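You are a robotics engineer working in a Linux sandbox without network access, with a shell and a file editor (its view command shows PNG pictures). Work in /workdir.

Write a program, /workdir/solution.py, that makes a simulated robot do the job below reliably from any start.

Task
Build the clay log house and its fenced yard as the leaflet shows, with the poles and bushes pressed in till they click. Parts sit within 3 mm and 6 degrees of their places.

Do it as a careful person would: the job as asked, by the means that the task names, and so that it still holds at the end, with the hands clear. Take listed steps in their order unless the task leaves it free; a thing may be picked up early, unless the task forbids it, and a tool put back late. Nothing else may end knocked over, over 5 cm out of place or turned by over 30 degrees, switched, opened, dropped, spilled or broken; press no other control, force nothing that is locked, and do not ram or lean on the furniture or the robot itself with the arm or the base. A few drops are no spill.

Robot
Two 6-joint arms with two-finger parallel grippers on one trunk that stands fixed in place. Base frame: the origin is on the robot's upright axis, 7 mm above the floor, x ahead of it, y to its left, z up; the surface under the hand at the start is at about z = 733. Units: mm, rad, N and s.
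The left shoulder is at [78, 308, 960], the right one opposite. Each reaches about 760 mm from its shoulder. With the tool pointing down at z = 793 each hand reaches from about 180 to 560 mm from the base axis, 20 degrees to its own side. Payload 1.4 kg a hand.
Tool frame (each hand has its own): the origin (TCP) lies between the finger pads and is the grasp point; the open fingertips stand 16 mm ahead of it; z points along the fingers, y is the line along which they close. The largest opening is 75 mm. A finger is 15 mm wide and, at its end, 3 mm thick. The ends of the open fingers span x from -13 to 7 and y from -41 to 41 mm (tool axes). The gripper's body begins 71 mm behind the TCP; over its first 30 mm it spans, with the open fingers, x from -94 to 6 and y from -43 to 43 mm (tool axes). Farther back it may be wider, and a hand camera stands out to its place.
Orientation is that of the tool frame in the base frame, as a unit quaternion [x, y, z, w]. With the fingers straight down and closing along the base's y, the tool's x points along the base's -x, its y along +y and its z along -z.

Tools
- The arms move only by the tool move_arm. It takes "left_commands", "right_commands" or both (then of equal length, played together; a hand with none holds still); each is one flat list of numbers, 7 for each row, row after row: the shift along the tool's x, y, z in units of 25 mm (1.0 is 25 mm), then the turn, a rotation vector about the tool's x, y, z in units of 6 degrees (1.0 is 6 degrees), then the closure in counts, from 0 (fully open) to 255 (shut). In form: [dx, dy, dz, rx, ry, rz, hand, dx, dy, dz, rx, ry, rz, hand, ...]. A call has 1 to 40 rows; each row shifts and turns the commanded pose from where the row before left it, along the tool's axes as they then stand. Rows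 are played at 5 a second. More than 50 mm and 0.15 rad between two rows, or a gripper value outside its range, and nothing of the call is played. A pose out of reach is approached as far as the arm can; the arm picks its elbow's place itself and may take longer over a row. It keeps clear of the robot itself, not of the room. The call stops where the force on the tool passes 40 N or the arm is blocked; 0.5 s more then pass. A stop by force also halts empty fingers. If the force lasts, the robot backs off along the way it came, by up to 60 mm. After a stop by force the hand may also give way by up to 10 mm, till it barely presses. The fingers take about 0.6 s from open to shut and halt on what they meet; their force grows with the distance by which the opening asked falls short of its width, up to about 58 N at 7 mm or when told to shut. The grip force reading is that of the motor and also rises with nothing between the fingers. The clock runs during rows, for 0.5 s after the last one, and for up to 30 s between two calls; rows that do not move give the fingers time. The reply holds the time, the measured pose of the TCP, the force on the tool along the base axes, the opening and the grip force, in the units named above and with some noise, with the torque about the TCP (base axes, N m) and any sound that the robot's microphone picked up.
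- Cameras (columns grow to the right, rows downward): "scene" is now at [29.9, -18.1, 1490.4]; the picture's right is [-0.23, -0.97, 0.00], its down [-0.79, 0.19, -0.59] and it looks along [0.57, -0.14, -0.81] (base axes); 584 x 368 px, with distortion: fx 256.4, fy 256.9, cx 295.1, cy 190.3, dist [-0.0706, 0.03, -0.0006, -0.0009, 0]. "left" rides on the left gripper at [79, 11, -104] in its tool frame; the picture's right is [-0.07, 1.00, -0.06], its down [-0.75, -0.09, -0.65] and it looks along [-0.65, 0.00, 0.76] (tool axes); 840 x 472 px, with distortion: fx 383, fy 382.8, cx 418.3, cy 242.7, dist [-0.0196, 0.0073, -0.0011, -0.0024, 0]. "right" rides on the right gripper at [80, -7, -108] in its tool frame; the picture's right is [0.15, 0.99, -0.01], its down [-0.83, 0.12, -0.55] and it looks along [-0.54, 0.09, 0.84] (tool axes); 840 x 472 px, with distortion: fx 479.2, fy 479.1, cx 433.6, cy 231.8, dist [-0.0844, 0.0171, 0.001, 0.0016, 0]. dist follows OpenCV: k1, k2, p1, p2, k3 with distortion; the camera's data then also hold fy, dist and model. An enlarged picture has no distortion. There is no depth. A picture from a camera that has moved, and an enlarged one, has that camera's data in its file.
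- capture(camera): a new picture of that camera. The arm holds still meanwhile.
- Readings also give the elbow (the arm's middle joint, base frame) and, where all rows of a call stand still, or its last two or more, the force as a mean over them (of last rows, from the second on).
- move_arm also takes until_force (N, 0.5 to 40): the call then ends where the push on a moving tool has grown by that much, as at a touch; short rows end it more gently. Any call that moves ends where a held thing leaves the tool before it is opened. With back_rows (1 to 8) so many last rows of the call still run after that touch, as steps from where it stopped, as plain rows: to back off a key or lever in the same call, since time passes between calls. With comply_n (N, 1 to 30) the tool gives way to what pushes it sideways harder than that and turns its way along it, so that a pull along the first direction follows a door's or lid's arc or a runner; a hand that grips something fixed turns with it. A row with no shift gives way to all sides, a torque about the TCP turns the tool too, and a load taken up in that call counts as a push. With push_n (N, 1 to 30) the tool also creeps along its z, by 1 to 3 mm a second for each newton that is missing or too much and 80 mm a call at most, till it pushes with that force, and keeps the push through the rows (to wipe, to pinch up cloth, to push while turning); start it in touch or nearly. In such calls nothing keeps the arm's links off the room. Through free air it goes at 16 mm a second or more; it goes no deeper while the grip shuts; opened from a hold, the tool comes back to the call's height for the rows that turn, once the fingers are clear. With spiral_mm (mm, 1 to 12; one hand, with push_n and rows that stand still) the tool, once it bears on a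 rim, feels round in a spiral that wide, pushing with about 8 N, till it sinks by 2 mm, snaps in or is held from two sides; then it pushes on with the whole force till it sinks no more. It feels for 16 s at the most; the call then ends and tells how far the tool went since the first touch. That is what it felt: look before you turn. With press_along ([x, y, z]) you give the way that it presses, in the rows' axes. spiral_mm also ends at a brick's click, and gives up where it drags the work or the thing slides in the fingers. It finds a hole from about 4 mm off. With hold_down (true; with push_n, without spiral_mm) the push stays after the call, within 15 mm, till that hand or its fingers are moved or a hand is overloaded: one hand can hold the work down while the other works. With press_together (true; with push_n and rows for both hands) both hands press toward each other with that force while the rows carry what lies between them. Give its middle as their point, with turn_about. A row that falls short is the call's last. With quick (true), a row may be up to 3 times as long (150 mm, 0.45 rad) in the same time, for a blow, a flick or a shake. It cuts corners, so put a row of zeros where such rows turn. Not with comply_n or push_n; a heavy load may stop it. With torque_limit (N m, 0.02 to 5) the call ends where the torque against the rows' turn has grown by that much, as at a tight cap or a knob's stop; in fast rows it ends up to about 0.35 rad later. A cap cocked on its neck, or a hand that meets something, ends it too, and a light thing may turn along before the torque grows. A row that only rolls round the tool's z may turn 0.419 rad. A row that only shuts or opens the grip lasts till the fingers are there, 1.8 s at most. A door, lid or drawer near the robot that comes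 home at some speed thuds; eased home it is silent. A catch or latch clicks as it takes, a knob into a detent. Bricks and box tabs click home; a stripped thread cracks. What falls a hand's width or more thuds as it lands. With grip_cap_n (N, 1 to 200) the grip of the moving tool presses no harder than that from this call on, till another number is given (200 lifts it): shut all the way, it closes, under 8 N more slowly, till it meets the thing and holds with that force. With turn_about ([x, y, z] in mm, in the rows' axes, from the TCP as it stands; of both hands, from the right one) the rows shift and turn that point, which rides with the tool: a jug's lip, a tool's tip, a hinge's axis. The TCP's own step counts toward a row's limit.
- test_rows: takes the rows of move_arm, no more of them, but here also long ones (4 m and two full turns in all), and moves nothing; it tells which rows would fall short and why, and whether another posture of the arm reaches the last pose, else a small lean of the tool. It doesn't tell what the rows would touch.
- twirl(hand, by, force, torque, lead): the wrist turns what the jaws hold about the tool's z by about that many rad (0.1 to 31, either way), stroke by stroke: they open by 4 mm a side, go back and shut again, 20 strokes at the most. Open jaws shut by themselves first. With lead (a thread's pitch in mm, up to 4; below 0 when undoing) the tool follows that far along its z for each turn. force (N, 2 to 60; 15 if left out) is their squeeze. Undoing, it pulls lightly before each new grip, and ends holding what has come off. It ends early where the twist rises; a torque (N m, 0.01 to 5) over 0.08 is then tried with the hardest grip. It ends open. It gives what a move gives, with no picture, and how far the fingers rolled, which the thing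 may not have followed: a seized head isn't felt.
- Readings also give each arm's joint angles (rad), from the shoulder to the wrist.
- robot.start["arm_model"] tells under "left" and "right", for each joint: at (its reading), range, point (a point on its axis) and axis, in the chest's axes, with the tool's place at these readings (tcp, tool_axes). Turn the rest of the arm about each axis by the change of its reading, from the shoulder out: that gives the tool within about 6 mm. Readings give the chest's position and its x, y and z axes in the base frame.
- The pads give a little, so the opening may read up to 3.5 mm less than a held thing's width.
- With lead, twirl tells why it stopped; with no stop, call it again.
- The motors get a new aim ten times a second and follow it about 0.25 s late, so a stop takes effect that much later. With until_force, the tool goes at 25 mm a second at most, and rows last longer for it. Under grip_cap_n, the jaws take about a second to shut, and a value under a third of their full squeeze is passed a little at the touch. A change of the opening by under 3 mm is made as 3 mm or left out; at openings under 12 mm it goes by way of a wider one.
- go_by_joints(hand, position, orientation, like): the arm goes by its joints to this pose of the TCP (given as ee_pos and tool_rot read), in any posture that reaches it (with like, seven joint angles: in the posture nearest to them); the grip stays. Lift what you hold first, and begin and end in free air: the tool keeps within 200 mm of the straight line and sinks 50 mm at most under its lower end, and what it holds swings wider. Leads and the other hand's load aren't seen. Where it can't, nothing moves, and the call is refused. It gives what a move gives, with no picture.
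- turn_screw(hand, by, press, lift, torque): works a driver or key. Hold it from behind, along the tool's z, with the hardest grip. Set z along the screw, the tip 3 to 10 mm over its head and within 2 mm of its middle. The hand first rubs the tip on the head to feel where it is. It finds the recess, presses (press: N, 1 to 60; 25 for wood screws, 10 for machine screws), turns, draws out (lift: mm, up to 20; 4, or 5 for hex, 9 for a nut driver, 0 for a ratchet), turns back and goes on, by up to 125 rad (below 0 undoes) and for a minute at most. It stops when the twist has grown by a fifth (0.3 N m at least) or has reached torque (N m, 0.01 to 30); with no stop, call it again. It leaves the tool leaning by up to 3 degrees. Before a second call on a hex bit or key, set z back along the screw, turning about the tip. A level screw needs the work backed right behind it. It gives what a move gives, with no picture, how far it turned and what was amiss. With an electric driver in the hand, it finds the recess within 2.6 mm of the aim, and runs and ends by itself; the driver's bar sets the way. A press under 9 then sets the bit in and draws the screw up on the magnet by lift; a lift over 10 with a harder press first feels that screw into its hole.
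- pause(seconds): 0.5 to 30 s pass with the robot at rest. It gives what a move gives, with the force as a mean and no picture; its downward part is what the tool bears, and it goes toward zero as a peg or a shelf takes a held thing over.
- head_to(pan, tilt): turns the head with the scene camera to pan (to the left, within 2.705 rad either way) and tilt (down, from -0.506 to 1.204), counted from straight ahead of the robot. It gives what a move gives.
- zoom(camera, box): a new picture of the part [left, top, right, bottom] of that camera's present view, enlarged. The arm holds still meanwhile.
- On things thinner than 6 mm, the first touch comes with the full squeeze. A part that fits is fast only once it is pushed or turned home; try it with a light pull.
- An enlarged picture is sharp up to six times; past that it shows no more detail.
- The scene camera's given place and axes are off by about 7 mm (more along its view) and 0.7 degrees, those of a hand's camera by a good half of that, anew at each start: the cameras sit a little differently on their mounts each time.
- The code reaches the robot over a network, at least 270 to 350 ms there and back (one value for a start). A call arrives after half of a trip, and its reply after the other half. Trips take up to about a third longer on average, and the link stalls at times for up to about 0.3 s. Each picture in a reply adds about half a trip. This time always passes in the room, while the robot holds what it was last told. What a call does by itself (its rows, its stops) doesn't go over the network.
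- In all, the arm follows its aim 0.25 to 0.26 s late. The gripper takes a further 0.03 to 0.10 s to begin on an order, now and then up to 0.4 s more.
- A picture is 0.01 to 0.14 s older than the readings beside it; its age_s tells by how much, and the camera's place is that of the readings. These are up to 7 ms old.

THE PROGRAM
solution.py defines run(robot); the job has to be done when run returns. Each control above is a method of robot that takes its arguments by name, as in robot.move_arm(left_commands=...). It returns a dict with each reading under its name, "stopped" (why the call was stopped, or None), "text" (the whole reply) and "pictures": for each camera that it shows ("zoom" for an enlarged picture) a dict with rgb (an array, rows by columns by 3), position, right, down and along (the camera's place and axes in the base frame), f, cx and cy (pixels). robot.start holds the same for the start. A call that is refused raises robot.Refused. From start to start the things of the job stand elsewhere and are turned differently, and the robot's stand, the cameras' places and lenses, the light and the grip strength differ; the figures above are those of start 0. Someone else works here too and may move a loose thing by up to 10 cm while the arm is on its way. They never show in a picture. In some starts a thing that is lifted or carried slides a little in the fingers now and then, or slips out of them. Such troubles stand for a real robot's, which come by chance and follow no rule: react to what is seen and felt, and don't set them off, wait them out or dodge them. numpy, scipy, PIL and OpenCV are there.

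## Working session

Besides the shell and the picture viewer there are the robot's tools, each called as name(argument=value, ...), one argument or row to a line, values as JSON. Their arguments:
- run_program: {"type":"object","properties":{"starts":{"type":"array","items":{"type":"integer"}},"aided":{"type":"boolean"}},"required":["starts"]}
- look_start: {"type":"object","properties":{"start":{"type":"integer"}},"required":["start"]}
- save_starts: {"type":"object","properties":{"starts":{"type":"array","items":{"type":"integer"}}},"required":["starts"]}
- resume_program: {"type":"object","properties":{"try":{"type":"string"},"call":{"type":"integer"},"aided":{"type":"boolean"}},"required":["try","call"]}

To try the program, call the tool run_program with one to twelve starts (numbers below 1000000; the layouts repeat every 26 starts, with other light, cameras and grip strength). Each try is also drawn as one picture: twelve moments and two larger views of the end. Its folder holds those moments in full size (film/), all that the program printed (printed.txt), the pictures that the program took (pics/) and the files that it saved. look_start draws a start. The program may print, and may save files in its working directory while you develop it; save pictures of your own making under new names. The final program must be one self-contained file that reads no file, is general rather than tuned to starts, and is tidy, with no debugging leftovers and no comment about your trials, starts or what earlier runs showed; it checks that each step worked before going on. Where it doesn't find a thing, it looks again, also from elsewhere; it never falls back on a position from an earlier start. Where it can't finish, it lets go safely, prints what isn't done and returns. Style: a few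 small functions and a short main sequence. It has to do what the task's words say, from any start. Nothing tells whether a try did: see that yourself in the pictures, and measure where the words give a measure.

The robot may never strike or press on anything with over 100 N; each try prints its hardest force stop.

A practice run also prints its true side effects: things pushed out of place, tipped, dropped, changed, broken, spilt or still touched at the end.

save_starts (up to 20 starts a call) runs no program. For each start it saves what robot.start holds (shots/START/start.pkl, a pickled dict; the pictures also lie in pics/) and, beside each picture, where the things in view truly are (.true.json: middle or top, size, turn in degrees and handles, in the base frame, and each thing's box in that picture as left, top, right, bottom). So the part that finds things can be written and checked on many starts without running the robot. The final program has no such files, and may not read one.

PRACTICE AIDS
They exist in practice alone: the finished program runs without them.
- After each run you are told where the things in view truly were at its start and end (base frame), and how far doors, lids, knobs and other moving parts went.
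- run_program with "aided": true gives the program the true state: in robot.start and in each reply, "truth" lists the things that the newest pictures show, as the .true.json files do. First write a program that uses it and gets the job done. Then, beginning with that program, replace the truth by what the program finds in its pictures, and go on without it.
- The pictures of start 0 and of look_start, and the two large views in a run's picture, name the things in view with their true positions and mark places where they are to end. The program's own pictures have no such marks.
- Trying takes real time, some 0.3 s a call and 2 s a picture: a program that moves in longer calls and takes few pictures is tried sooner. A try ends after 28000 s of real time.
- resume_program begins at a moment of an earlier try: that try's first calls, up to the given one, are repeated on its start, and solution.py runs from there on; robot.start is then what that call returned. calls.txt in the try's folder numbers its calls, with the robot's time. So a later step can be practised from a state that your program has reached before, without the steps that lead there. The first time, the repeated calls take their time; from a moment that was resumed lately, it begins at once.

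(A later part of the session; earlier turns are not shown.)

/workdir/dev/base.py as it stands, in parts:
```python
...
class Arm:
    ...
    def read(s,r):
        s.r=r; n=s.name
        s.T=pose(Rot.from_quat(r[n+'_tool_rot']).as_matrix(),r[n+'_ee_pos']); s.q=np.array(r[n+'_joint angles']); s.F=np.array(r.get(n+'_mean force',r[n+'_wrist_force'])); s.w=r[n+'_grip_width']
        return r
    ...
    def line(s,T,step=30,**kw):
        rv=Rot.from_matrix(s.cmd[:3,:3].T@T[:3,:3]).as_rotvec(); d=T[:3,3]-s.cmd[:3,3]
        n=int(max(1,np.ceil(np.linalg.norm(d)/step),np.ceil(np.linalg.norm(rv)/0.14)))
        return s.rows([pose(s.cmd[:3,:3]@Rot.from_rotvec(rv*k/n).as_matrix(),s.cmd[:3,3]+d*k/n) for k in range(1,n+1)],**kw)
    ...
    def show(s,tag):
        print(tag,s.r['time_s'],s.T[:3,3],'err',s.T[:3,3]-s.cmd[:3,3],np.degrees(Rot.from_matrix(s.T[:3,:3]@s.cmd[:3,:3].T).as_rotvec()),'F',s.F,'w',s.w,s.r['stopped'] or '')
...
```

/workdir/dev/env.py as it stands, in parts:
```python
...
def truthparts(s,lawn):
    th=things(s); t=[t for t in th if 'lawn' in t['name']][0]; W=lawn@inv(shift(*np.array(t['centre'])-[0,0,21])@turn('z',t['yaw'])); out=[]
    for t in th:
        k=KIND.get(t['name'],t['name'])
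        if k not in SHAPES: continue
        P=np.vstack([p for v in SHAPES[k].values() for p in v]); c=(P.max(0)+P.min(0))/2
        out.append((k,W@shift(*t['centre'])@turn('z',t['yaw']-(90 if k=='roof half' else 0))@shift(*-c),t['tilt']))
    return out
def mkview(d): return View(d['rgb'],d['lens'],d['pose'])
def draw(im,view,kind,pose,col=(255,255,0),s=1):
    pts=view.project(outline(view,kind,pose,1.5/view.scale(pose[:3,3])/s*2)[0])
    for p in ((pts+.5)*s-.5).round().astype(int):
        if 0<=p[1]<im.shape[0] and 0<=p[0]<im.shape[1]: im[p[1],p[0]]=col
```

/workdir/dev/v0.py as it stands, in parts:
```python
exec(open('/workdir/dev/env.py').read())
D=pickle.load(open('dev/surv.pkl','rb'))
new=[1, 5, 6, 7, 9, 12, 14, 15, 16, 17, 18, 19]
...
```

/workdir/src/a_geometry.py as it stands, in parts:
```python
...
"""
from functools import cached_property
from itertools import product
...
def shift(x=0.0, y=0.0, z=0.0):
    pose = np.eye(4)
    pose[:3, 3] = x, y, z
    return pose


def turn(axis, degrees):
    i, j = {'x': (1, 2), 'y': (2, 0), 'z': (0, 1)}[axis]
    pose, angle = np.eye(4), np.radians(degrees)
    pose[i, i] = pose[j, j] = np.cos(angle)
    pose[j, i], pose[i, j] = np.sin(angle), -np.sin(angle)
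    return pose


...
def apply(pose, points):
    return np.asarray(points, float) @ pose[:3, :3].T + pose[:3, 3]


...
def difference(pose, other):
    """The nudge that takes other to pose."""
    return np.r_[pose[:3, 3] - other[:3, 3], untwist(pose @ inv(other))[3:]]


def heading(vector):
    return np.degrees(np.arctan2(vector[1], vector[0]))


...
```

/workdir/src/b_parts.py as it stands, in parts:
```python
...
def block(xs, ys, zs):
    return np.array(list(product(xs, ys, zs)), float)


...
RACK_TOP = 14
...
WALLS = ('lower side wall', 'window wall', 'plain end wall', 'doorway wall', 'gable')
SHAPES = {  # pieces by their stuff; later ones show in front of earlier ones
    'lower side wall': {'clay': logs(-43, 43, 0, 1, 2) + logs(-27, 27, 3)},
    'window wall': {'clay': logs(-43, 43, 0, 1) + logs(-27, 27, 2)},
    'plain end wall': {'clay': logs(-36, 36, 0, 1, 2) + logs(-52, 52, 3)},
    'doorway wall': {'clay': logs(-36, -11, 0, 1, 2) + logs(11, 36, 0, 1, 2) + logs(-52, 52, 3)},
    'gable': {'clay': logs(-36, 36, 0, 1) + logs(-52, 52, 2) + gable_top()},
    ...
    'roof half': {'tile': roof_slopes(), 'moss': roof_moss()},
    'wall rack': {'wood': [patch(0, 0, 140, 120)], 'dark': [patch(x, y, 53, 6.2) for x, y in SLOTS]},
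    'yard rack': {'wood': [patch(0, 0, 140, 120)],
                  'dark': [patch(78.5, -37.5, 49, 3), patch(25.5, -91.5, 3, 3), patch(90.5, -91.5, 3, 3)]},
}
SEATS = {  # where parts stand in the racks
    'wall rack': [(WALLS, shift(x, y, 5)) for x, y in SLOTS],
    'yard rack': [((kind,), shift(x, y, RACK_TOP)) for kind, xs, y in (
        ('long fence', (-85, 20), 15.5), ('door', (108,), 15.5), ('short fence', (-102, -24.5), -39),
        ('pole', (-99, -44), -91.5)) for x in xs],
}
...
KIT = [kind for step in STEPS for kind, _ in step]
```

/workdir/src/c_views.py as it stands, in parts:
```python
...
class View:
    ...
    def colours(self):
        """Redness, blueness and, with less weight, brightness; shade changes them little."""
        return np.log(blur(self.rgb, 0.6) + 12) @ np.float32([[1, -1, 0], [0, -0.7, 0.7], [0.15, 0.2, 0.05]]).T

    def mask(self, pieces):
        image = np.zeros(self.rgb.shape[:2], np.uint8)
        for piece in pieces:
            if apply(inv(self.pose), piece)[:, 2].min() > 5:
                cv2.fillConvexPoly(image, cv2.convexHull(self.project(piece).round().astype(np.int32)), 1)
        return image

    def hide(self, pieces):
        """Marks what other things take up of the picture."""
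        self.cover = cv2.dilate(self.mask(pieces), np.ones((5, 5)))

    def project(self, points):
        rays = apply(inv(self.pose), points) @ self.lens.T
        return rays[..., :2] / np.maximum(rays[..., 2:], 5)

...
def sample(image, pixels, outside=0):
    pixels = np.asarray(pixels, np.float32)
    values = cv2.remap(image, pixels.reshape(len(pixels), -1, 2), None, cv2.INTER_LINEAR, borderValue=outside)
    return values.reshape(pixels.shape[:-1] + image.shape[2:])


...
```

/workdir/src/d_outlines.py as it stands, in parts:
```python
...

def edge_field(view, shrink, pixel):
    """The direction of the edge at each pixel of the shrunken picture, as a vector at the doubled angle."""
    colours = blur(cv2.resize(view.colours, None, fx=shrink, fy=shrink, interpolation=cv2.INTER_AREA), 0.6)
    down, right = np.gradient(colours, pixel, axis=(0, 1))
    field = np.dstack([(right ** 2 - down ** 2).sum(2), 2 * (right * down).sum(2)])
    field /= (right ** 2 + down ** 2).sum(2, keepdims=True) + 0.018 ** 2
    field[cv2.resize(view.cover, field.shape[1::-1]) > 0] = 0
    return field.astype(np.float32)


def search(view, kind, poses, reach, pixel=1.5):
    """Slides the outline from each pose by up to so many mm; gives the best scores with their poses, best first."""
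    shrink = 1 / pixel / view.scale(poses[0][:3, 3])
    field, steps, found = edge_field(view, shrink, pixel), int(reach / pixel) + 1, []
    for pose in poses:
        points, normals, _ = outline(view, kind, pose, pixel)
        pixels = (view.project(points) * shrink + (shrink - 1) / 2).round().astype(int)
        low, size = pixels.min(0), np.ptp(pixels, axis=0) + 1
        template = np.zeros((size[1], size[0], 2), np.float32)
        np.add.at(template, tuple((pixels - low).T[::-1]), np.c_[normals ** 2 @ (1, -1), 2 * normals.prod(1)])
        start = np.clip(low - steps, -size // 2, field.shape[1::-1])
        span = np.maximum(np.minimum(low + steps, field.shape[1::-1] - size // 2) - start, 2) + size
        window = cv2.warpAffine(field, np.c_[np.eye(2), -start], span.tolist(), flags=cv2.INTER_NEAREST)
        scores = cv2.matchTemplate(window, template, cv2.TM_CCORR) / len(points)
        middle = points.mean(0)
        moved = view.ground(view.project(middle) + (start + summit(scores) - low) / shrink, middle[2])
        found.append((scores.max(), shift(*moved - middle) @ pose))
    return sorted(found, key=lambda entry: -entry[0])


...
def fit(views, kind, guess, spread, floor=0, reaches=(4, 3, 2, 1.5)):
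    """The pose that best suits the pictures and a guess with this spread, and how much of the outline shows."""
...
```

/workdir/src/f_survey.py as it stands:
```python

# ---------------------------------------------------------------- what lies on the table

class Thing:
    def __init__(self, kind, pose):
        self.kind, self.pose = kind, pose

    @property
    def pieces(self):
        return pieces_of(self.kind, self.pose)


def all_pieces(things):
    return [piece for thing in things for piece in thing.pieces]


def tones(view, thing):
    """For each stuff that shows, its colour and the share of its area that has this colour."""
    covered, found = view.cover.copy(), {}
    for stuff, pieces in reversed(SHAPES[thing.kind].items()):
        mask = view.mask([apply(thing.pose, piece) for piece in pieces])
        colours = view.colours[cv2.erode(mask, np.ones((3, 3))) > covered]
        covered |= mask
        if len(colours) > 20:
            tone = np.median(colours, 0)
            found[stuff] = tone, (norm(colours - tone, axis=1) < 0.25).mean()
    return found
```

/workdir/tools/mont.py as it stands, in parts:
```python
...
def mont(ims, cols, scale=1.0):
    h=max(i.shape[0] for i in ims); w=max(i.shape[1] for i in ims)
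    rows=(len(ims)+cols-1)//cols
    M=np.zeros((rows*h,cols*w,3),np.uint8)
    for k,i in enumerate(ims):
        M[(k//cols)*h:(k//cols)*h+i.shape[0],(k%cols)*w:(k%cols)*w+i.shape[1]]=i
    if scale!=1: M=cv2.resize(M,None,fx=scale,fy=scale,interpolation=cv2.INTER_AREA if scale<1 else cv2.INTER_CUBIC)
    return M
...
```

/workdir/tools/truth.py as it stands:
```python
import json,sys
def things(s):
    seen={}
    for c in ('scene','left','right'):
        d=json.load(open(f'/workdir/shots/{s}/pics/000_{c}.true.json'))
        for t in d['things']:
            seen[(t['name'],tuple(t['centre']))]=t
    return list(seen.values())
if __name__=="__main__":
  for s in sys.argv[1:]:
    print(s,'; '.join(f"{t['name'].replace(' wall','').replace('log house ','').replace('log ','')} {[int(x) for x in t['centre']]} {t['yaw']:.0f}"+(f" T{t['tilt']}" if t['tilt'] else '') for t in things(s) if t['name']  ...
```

View /workdir/v/a.png

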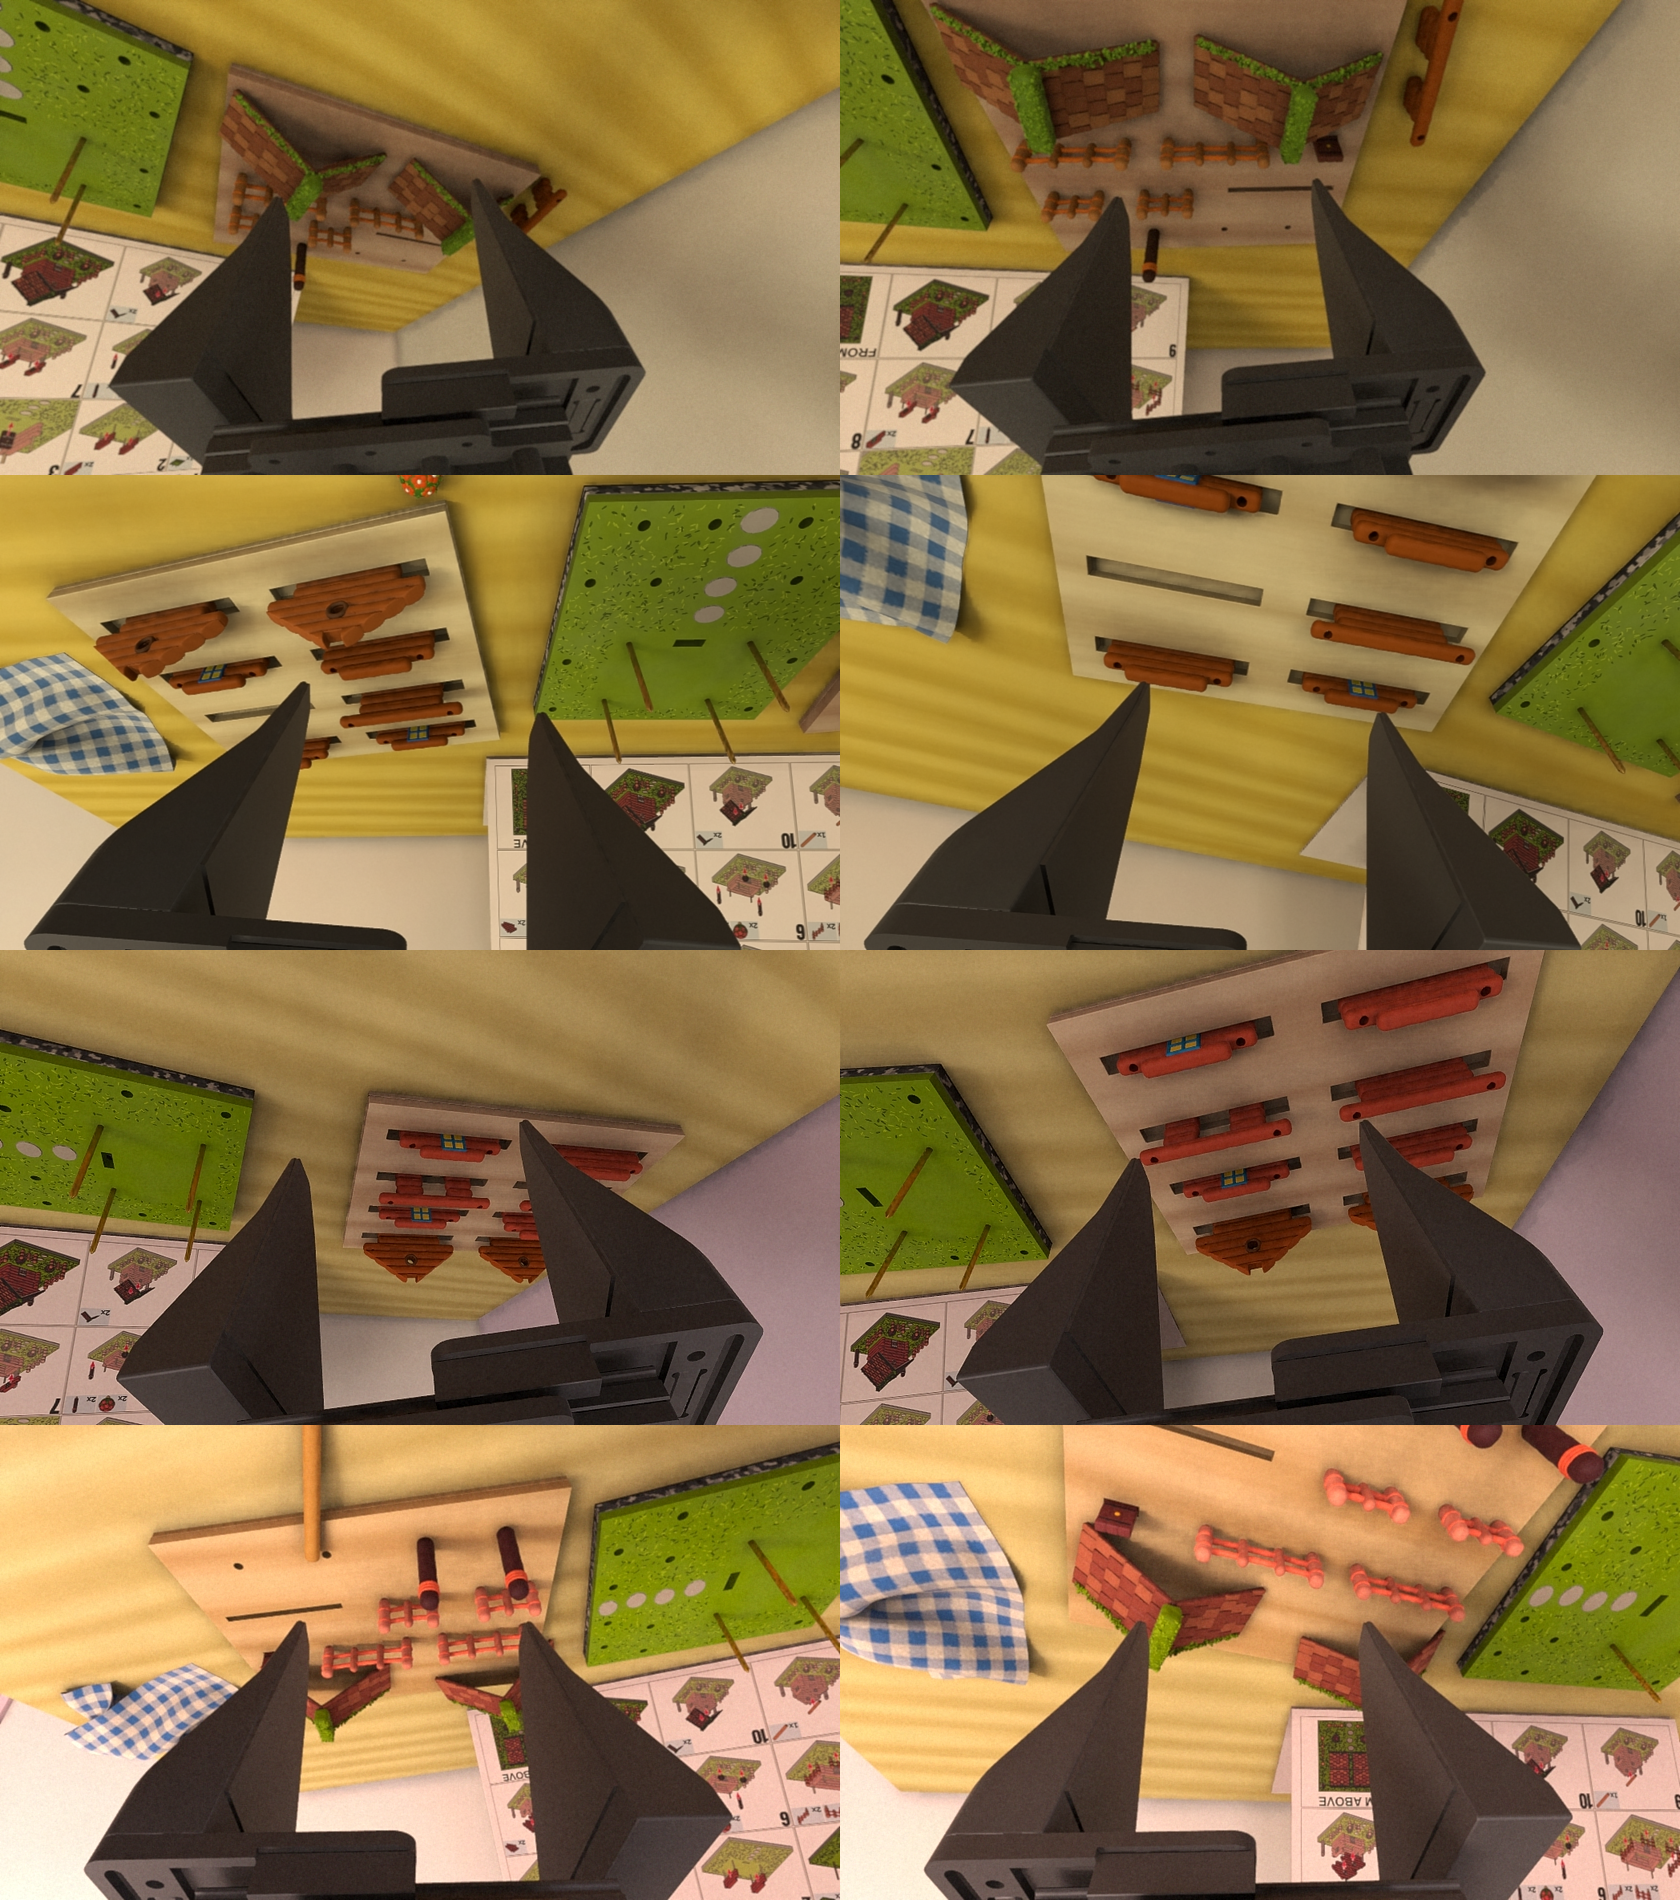

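```bash
cd /workdir && cat >> src/f_survey.py <<'E'


def find_rack(plan, kind, height):
    turns = range(0, 180 if kind == 'wall rack' else 360, 2)
    rough = search(plan, kind, [shift(480, 0, height) @ turn('z', yaw) for yaw in turns], 700, 3)[0][1]
    poses = [rough @ turn('z', flip + yaw / 2) for flip in (0, 180) for yaw in range(-4, 5)]
    return Thing(kind, search(plan, kind, poses, 8)[0][1])


def rated(views, kind, guess, spread, floor=0):
    """How well a part suits the pictures near a guess, in outline and filling, and the part as fitted."""
    score, pose = fit(views, kind, guess, spread, floor)
    thing = Thing(kind, pose)
    if kind in WALLS and kind != 'window wall':
        score *= min(1, np.mean([share for view in views for _, share in tones(view, thing).values()] or 0) + 0.12) ** 2
    return score, thing


def seated_parts(plan, rack):
    for kinds, seat in SEATS[rack.kind]:
        play, spread = (16, (4, 1, 0.5, 4, 0.5, 1)) if kinds == WALLS else (2, (1, 1, 0.5, 1, 1, 1))
        options = [rated([plan], kind, search(plan, kind, [rack.pose @ seat], play)[0][1], spread,
                         rack.pose[2, 3] + RACK_TOP + 1) for kind in kinds]
        yield sorted(options, key=lambda option: -option[0])


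def loose_candidates(plan, kind, height):
    """Where a part of this kind may lie, the likeliest first."""
    found, kept = [], []
    for (rest, turns), x, y in product(RESTS[kind], range(250, 740, 160), range(-560, 700, 160)):
        poses = [shift(x, y, height + 6) @ turn('z', yaw) @ rest for yaw in turns]
        found += search(plan, kind, poses, 85, 2)[:2]
    for score, pose in sorted(found, key=lambda entry: -entry[0]):
        if len(kept) < 10 and all(norm(difference(pose, other)) > 20 for other in kept):
            kept.append(pose)
    return sorted([rated([plan], kind, pose, (5, 5, 6, 4, 4, 5)) for pose in kept], key=lambda entry: -entry[0])


def left_wall(plan, height):
    """A pose on the table's left edge, where the room's wall rises, with its x along the edge."""
    ahead, across = np.mgrid[-200:200:8, 370:800:2]
    best = (0, 0, 0)
    for slope in np.arange(-0.4, 0.4, 0.008):
        points = np.dstack([500 + ahead, across + slope * ahead, np.full(ahead.shape, height)])
        strips = sample(plan.colours, plan.project(points))
        steps = np.percentile(norm(strips[:, 3:] - strips[:, :-3], axis=2).clip(0, 0.3), 20, axis=0)
        best = max(best, (steps.max(), -across[0, steps.argmax() + 1], slope))
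    return shift(500, -best[1], height) @ turn('z', heading((1, best[2])))
E
cat >> src/b_parts.py <<'E'
RESTS = {  # how a part may lie on a flat top, and the turns in which to look for it
    'roof half': [(np.eye(4), range(0, 360, 8))],
    **{kind: [(np.eye(4), range(0, 180, 4))] for kind in WALLS},
    'beam': [(np.eye(4), range(0, 180, 3))],
    'bush': [(np.eye(4), [0])],
}
E
python3 - <<'E'
import re
s=open('/workdir/src/d_outlines.py').read()
s=s.replace("def edge_field(view, shrink, pixel):","@lru_cache(4)\ndef edge_field(view, shrink, pixel):")
s=s.replace("""    field[cv2.resize(view.cover, field.shape[1::-1]) > 0] = 0
""","")
s=s.replace("""    field, steps, found = edge_field(view, shrink, pixel), int(reach / pixel) + 1, []
""","""    field, steps, found = edge_field(view, shrink, pixel).copy(), int(reach / pixel) + 1, []
    field[cv2.resize(view.cover, field.shape[1::-1]) > 0] = 0
""")
open('/workdir/src/d_outlines.py','w').write(s)
s=open('/workdir/src/a_geometry.py').read()
s=s.replace("import cached_property","import cached_property, lru_cache")
open('/workdir/src/a_geometry.py','w').write(s)
E
cat > dev/t8.py <<'E'
exec(open('/workdir/dev/env.py').read())
D=pickle.load(open('dev/surv.pkl','rb')); ims=[]
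for s in [int(a) for a in sys.argv[2:]]:
    t=time.time()
    v=mkview(D[s][0]['plan']); L=D[s][0]['lawn']; z=L[2,3]-18; im=bgr(v.rgb); known=[apply(L,block((-97,97),(-102,102),(-18,0)))]
    lawnc=np.median(v.colours[v.mask(known)>0],0); known.append(block((-100,165),(-415,415),(873,893)))
    parts=[]; racks=[]; mins=[]; marg=[]; empt=[]
    for k in ('wall rack','yard rack'):
        v.hide(known+all_pieces(racks)); racks.append(find_rack(v,k,z))
        for o in seated_parts(v,racks[-1]):
            if o[0][0]>.3:
                parts.append(o[0][1]); mins.append(round(o[0][0],2))
                if len(o)>1: marg.append((round(o[0][0]-o[1][0],2),o[0][1].kind[:4],o[1][1].kind[:4]))
            else: empt.append(round(o[0][0],2))
    out=f'{s}: min {min(mins)} marg {min(marg)} empty {empt}'
    for k in RESTS:
        while KIT.count(k)>[p.kind for p in parts].count(k):
            v.hide(known+all_pieces(parts)); C=loose_candidates(v,k,z); parts.append(C[0][1])
            f=lambda c:f"{c[0]:.2f} {c[1].pose[:2,3].astype(int)} "+' '.join(str((100*(x[0]-lawnc)).astype(int)) for x in tones(v,c[1]).values())
            if C[0][0]<.45 or (C[0][0]-C[1][0]<.12 and KIT.count(k)==[p.kind for p in parts].count(k)): out+=f'\n   {k}: {f(C[0])} | {f(C[1])}'
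    for k,T,_ in truthparts(s,L):
        e=min(norm(p.pose[:2,3]-T[:2,3]) for p in parts if p.kind==k) if any(p.kind==k for p in parts) else 999
        if e>14: out+=f'\n   MISS {k} {e:.0f}'
    print(out.replace('np.float64',''),round(time.time()-t))
    for p in parts+racks: draw(im,v,p.kind,p.pose)
    W=left_wall(v,z); a,b=v.project(apply(W,[(-300,0,0),(300,0,0)])).astype(int); cv2.line(im,a,b,(255,0,0),2)
    ims.append(im[:700,:1400])
cv2.imwrite(f'v/{sys.argv[1]}.png',mont(ims,3,.45))
E
export OMP_NUM_THREADS=1 OPENBLAS_NUM_THREADS=1; python3 dev/t8.py a 0 1 2 3 4 5 6 7 8 9 > /tmp/a.txt & python3 dev/t8.py b 10 11 12 13 14 15 16 17 18 19 > /tmp/b.txt; wait; cat /tmp/a.txt /tmp/b.txt
```

```text
0: min 0.46 marg ((0.01), 'wind', 'lowe') empty []
   roof half: 0.49 [475 260] [-3  4 -9] [ 57  53 -14] | 0.38 [ 711 -249] [22 75 27] [22 75 22]
   lower side wall: 0.51 [ 701 -236] [ 14  43 -11] | 0.43 [416  97] [37 64  0]
   beam: 0.56 [ 657 -207] [23 76 24] | 0.50 [ 533 -577] [15 77 18]
   bush: 0.31 [ 705 -101] [ 23  46 -11] | 0.30 [ 739 -203] [ 61  72 -16]
   MISS lower side wall 180
   MISS beam 507 28
1: min 0.46 marg ((0.0), 'wind', 'lowe') empty []
   roof half: 0.38 [ 649 -362] [-12  10   0] [ 70 103   3] | 0.36 [724 206] [ 16 129  32] [ 16 128  32]
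   beam: 0.58 [ 468 -396] [ 50 104  16] | 0.50 [794 243] [ 16 129  32]
   MISS lower side wall 136 24
2: min 0.43 marg ((0.01), 'wind', 'lowe') empty []
   roof half: 0.50 [ 534 -359] [ 7 19  0] [ 82 106  -5] | 0.40 [ 770 -204] [ 30  78 -15] [ 38  96 -13]
   beam: 0.59 [ 695 -212] [ 30 119  25] | 0.52 [ 580 -483] [ 21 120  22]
   bush: 0.41 [ 263 -213] [87 94  3] | 0.39 [ 338 -118] [82 90  2]
   bush: 0.39 [ 338 -118] [82 90  2] | 0.29 [484 363] [ 41 107   4]
   MISS lower side wall 117
   MISS beam 348 25
3: min 0.44 marg ((0.01), 'lowe', 'wind') empty []
   roof half: 0.48 [575 344] [36 75 14] [36 76 13] | 0.46 [ 677 -265] [ 4  7 -1] [66 80 -1]
   beam: 0.66 [ 514 -263] [49 31  5] | 0.60 [706 -46] [19 84 23]
   bush: 0.38 [ 396 -164] [69 27 -3] | 0.29 [ 650 -445] [15 92 13]
   MISS roof half 168 17
4: min 0.49 marg ((0.01), 'lowe', 'wind') empty []
   roof half: 0.46 [409 520] [ 7 17  0] [74 91 -5] | 0.40 [476  -7] [37 72 17] [37 71 16]
   beam: 0.58 [684 -15] [ 31 101  23] | 0.54 [685   9] [ 31 101  23]
   MISS lower side wall 177
   MISS beam 401 25
5: min 0.38 marg ((0.0), 'lowe', 'wind') empty [] 21
6: min 0.38 marg ((0.02), 'lowe', 'wind') empty []
   beam: 0.64 [ 319 -306] [54 86 13] | 0.59 [ 701 -115] [ 19 114  21]
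   bush: 0.43 [ 413 -183] [88 86 -4] | 0.40 [ 358 -164] [82 76 -4]
   bush: 0.40 [ 358 -164] [82 76 -4] | 0.31 [747  91] [ 46 106 -20] 17
7: min 0.47 marg ((0.01), 'lowe', 'wind') empty []
   roof half: 0.42 [ 513 -519] [-10 -23 -14] [ 65  47 -12] | 0.41 [718 -18] [21 79 16] [21 78 15]
   beam: 0.68 [ 299 -438] [53 36  5] | 0.57 [ 612 -356] [22 79 16]
   bush: 0.40 [ 229 -191] [61 35 -6] | 0.32 [ 688 -363] [ 59  68 -23] 17
8: min 0.46 marg ((0.0), 'lowe', 'wind') empty []
   roof half: 0.49 [ 542 -403] [ 2  2 -5] [ 65  55 -11] | 0.43 [ 785 -238] [ 15  46 -16] [ 25  57 -16]
   beam: 0.71 [ 382 -404] [54 34  9] | 0.60 [ 708 -239] [22 74 22]
   bush: 0.44 [ 332 -200] [70 33 -8] | 0.26 [ 766 -258] [ 47  61 -15] 17
9: min 0.39 marg ((0.0), 'lowe', 'wind') empty []
   roof half: 0.54 [ 473 -393] [ 0 29 -4] [70 99 -9] | 0.42 [ 702 -192] [ 20 111  26] [ 20 110  19]
   lower side wall: 0.74 [ 225 -140] [61 95 -1] | 0.71 [555 110] [ 74  85 -14]
   beam: 0.62 [ 654 -153] [ 20 111  23] | 0.53 [ 498 -516] [ 19 113  19]
   bush: 0.36 [ 338 -191] [85 50 -2] | 0.34 [ 288 -241] [74 48  0]
   bush: 0.34 [ 288 -241] [74 48  0] | 0.32 [ 739 -148] [ 51 105 -17]
   MISS lower side wall 269
   MISS beam 433 21
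10: min 0.37 marg ((0.01), 'door', 'wind') empty [(0.13)]
   roof half: 0.44 [ 633 -386] [-2 57  2] [ 64 137   2] | 0.30 [ 727 -107] [ 19 144  28] [ 19 144  25]
   lower side wall: 0.46 [ 719 -142] [ 10 108  -8] | 0.46 [ 707 -196] [ 10 107  -8]
   bush: 0.42 [ 337 -310] [73 85  3] | 0.34 [ 743 -185] [ 60 129 -12]
   MISS lower side wall 137
   MISS window wall 581 24
11: min 0.4 marg ((0.0), 'lowe', 'wind') empty []
   roof half: 0.45 [ 624 -128] [ 2 33 -4] [ 84 132  -4] | 0.38 [430  28] [ 34 131  12] [ 33 132  14]
   beam: 0.67 [ 454 -134] [ 58 125  12] | 0.61 [650 117] [ 24 147  24]
   bush: 0.38 [355 -25] [77 88  0] | 0.36 [655 235] [ 21 117 -13] 17
12: min 0.41 marg ((0.0), 'wind', 'lowe') empty []
   roof half: 0.47 [ 624 -329] [-3 14 -5] [ 69  93 -10] | 0.38 [774  35] [ 18 116  27] [ 19 116  26]
   lower side wall: 0.56 [768 -50] [  8  83 -10] | 0.54 [769   5] [  8  83 -10]
   beam: 0.67 [ 518 -333] [59 83  9] | 0.59 [724 -33] [ 20 116  25]
   bush: 0.44 [ 383 -262] [67 86 -1] | 0.35 [804  -8] [ 53 107 -15]
   bush: 0.35 [804  -8] [ 53 107 -15] | 0.33 [ 314 -221] [75 95 -2]
   MISS lower side wall 134 20
13: min 0.42 marg ((0.0), 'lowe', 'wind') empty []
   roof half: 0.39 [ 513 -482] [ -7 -10  -5] [68 61 -2] | 0.36 [ 690 -349] [28 97 29] [29 97 27]
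   beam: 0.61 [ 331 -326] [58 73 19] | 0.51 [ 498 -609] [ 24 100  18] 21
14: min 0.43 marg ((0.0), 'lowe', 'wind') empty []
   beam: 0.66 [ 411 -275] [48 62 16] | 0.60 [738 -97] [ 17 116  30] 17
15: min 0.46 marg ((0.01), 'lowe', 'wind') empty [] 17
16: min 0.51 marg ((0.0), 'wind', 'lowe') empty []
   lower side wall: 0.62 [ 761 -161] [ 18 104 -11] | 0.56 [ 762 -217] [ 18 105 -10]
   beam: 0.66 [565 430] [ 58 100   2] | 0.65 [ 638 -188] [ 84 111 -23]
   bush: 0.46 [ 371 -235] [93 55 -4] | 0.36 [ 803 -206] [ 66 130 -14]
   MISS lower side wall 114 25
17: min 0.4 marg ((0.01), 'lowe', 'wind') empty []
   roof half: 0.50 [629 374] [ -6 -11  -5] [70 74 -7] | 0.40 [745 124] [22 99 27] [22 99 27]
   beam: 0.59 [431 284] [51 77  6] | 0.57 [ 708 -226] [23 99 26]
   bush: 0.42 [ 345 -169] [66 21  5] | 0.33 [ 789 -218] [ 63  90 -14]
   MISS lower side wall 136 21
18: min 0.36 marg ((0.0), 'lowe', 'wind') empty []
   roof half: 0.45 [ 586 -361] [-2 26 -3] [ 75 126  -7] | 0.40 [805 199] [ 17 142  27] [ 18 142  26]
   lower side wall: 0.63 [ 784 -123] [  7 108  -9] | 0.59 [ 783 -179] [  8 109  -8]
   bush: 0.29 [ 798 -165] [ 53 136 -12] | 0.28 [ 360 -211] [ 69 109   0]
   MISS lower side wall 115 24
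19: min 0.42 marg ((0.01), 'lowe', 'wind') empty []
   roof half: 0.50 [ 695 -295] [ 7 16 -2] [71 84 -8] | 0.40 [734 243] [19 93 27] [19 93 27]
   lower side wall: 0.61 [ 812 -127] [ 7 67 -8] | 0.59 [ 804 -127] [ 7 67 -8]
   beam: 0.52 [ 479 -330] [48 70 14] | 0.51 [ 758 -109] [19 94 27]
   bush: 0.39 [ 587 -327] [65 43  5] | 0.32 [ 640 -572] [ 15 102  18]
   MISS lower side wall 116 21
```

```bash
cd /workdir && python3 - <<'E'
s=open('/workdir/src/f_survey.py').read()
a=s.index("def tones("); b=s.index("def find_rack")
s=s[:a]+'''def stuff_colours(view, thing):
    """The colours that a picture has where each of a thing's stuffs should show."""
    covered = view.cover.copy()
    for stuff, pieces in reversed(SHAPES[thing.kind].items()):
        mask = view.mask([apply(thing.pose, piece) for piece in pieces])
        colours = view.colours[cv2.erode(mask, np.ones((3, 3))) > covered]
        covered |= mask
        if len(colours) > 60:
            yield stuff, colours


def colour_doubt(view, thing, grass):
    """How far the colours within a thing's outline are from what they should be; grass is the lawn's colour."""
    doubt = 0
    for stuff, colours in stuff_colours(view, thing):
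        tone = np.median(colours, 0)
        greenest, reddest = np.percentile(colours[:, 0], (3, 97))
        if grass is not None:
            doubt += norm((tone - grass)[::2] - np.clip((tone - grass)[::2], *TONES[stuff]))
        if stuff == 'roses' or thing.kind == 'window wall':
            doubt += max(0, 0.6 - (reddest - greenest))
        elif stuff == 'clay':
            doubt += max(0, (norm(colours - tone, axis=1) > 0.25).mean() - 0.1) + max(0, tone[0] - greenest - 0.5)
    return doubt


def rated(views, kind, guess, spread, floor=0, grass=None):
    """How well a part suits the pictures near a guess, in outline and colours, and the part as fitted."""
    score, pose = fit(views, kind, guess, spread, floor)
    thing = Thing(kind, pose)
    return score / (1 + (colour_doubt(views[0], thing, grass) / 0.15) ** 2), thing


def paper_and_cloth(plan):
    """Marks what is white or blue, with the print between."""
    far = plan.rgb[:230, 400:1200, 2]
    white = np.median(plan.colours[:230, 400:1200][far >= np.percentile(far, 85)], 0)
    pale = (plan.colours[..., 0] < white[0] + 0.06) & (plan.colours[..., 1] > white[1] - 0.1) & (plan.cover == 0)
    pale = cv2.morphologyEx(pale.astype(np.uint8), cv2.MORPH_OPEN, np.ones((7, 7)))
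    return cv2.dilate(cv2.morphologyEx(pale, cv2.MORPH_CLOSE, np.ones((81, 81))), np.ones((13, 13)))


'''+s[b:]
a=s.index("def rated(views, kind, guess, spread, floor=0):"); b=s.index("def seated_parts")
s=s[:a]+s[b:]
s=s.replace("def loose_candidates(plan, kind, height):","def loose_candidates(plan, kind, height, grass):").replace("(5, 5, 6, 4, 4, 5)) for","(5, 5, 6, 4, 4, 5), 0, grass) for")
open('/workdir/src/f_survey.py','w').write(s)
s=open('/workdir/src/b_parts.py').read()
s=s.replace("SEATS = {","""TONES = {  # least and most redness and brightness, beside the lawn's
    'clay': ((0.7, -0.35), (1.3, 0)), 'fence': ((0.55, -0.2), (1.1, 0.3)), 'dark': ((0.45, -0.6), (1, -0.15)),
    'wood': ((0.35, -0.05), (0.75, 0.3)), 'tile': ((0.45, -0.3), (1, 0.1)), 'moss': ((-0.2, -0.2), (0.15, 0.1)),
    'roses': ((0, -0.2), (1.1, 0.15))}
SEATS = {""")
open('/workdir/src/b_parts.py','w').write(s)
s=open('/workdir/dev/t8.py').read()
s=s.replace("    for k in RESTS:","    v.hide(known+all_pieces(racks+parts)); pc=paper_and_cloth(v); im[pc>0]//=2\n    for k in RESTS:")
s=s.replace("C=loose_candidates(v,k,z)","v.cover|=pc; C=loose_candidates(v,k,z,lawnc)").replace("(x[0]-lawnc)).astype(int)) for x in tones(v,c[1]).values()","(np.median(x[1],0)-lawnc)).astype(int)) for x in stuff_colours(v,c[1])").replace("C[0][0]<.45 or","C[0][0]<.33 or")
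open('/workdir/dev/t8.py','w').write(s)
E
export OMP_NUM_THREADS=1 OPENBLAS_NUM_THREADS=1; python3 dev/t8.py a 0 1 2 3 4 5 6 7 8 9 > /tmp/a.txt & python3 dev/t8.py b 10 11 12 13 14 15 16 17 18 19 > /tmp/b.txt; wait; cat /tmp/a.txt /tmp/b.txt
```

```text
0: min 0.46 marg ((0.06), 'plai', 'door') empty []
   doorway wall: 0.69 [474 357] [ 75  12 -20] | 0.69 [191 442] 
   bush: 0.23 [ 333 -234] [62 21  0] | 0.02 [432 321] [33 64  5] 22
1: min 0.46 marg ((0.11), 'plai', 'door') empty [] 17
2: min 0.43 marg ((0.12), 'plai', 'door') empty [] 18
3: min 0.44 marg ((0.13), 'plai', 'door') empty [] 18
4: min 0.47 marg ((0.05), 'door', 'plai') empty []
   MISS doorway wall 620 18
5: min 0.38 marg ((0.04), 'plai', 'door') empty []
   beam: 0.56 [ 485 -411] [ 62 101  14] | 0.50 [513 190]  21
6: min 0.38 marg ((0.1), 'plai', 'door') empty [] 17
7: min 0.47 marg ((0.11), 'plai', 'door') empty []
   roof half: 0.42 [ 513 -519] [-10 -23 -14] [ 65  47 -12] | 0.30 [ 517 -535] [-10 -25 -15] [ 64  45 -13] 18
8: min 0.46 marg ((0.03), 'door', 'plai') empty [] 17
9: min 0.39 marg ((0.02), 'door', 'plai') empty [] 21
10: min 0.35 marg ((0.02), 'door', 'plai') empty [(0.08)]
   MISS doorway wall 136
   MISS plain end wall 73
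   MISS window wall 686 21
11: min 0.4 marg ((0.11), 'plai', 'door') empty [] 18
12: min 0.41 marg ((0.07), 'door', 'plai') empty []
   bush: 0.33 [ 314 -221] [75 95 -2] | 0.02 [ 382 -253] [28 91  0] 18
13: min 0.42 marg ((0.08), 'plai', 'door') empty [] 18
14: min 0.43 marg ((0.1), 'plai', 'door') empty [] 18
15: min 0.46 marg ((0.04), 'door', 'plai') empty [] 18
16: min 0.51 marg ((0.13), 'plai', 'door') empty [] 17
17: min 0.4 marg ((0.11), 'plai', 'door') empty [] 17
18: min 0.36 marg ((0.05), 'plai', 'door') empty []
   bush: 0.28 [ 360 -211] [ 69 109   0] | 0.25 [487 464]  21
19: min 0.42 marg ((0.12), 'plai', 'door') empty [] 17
```

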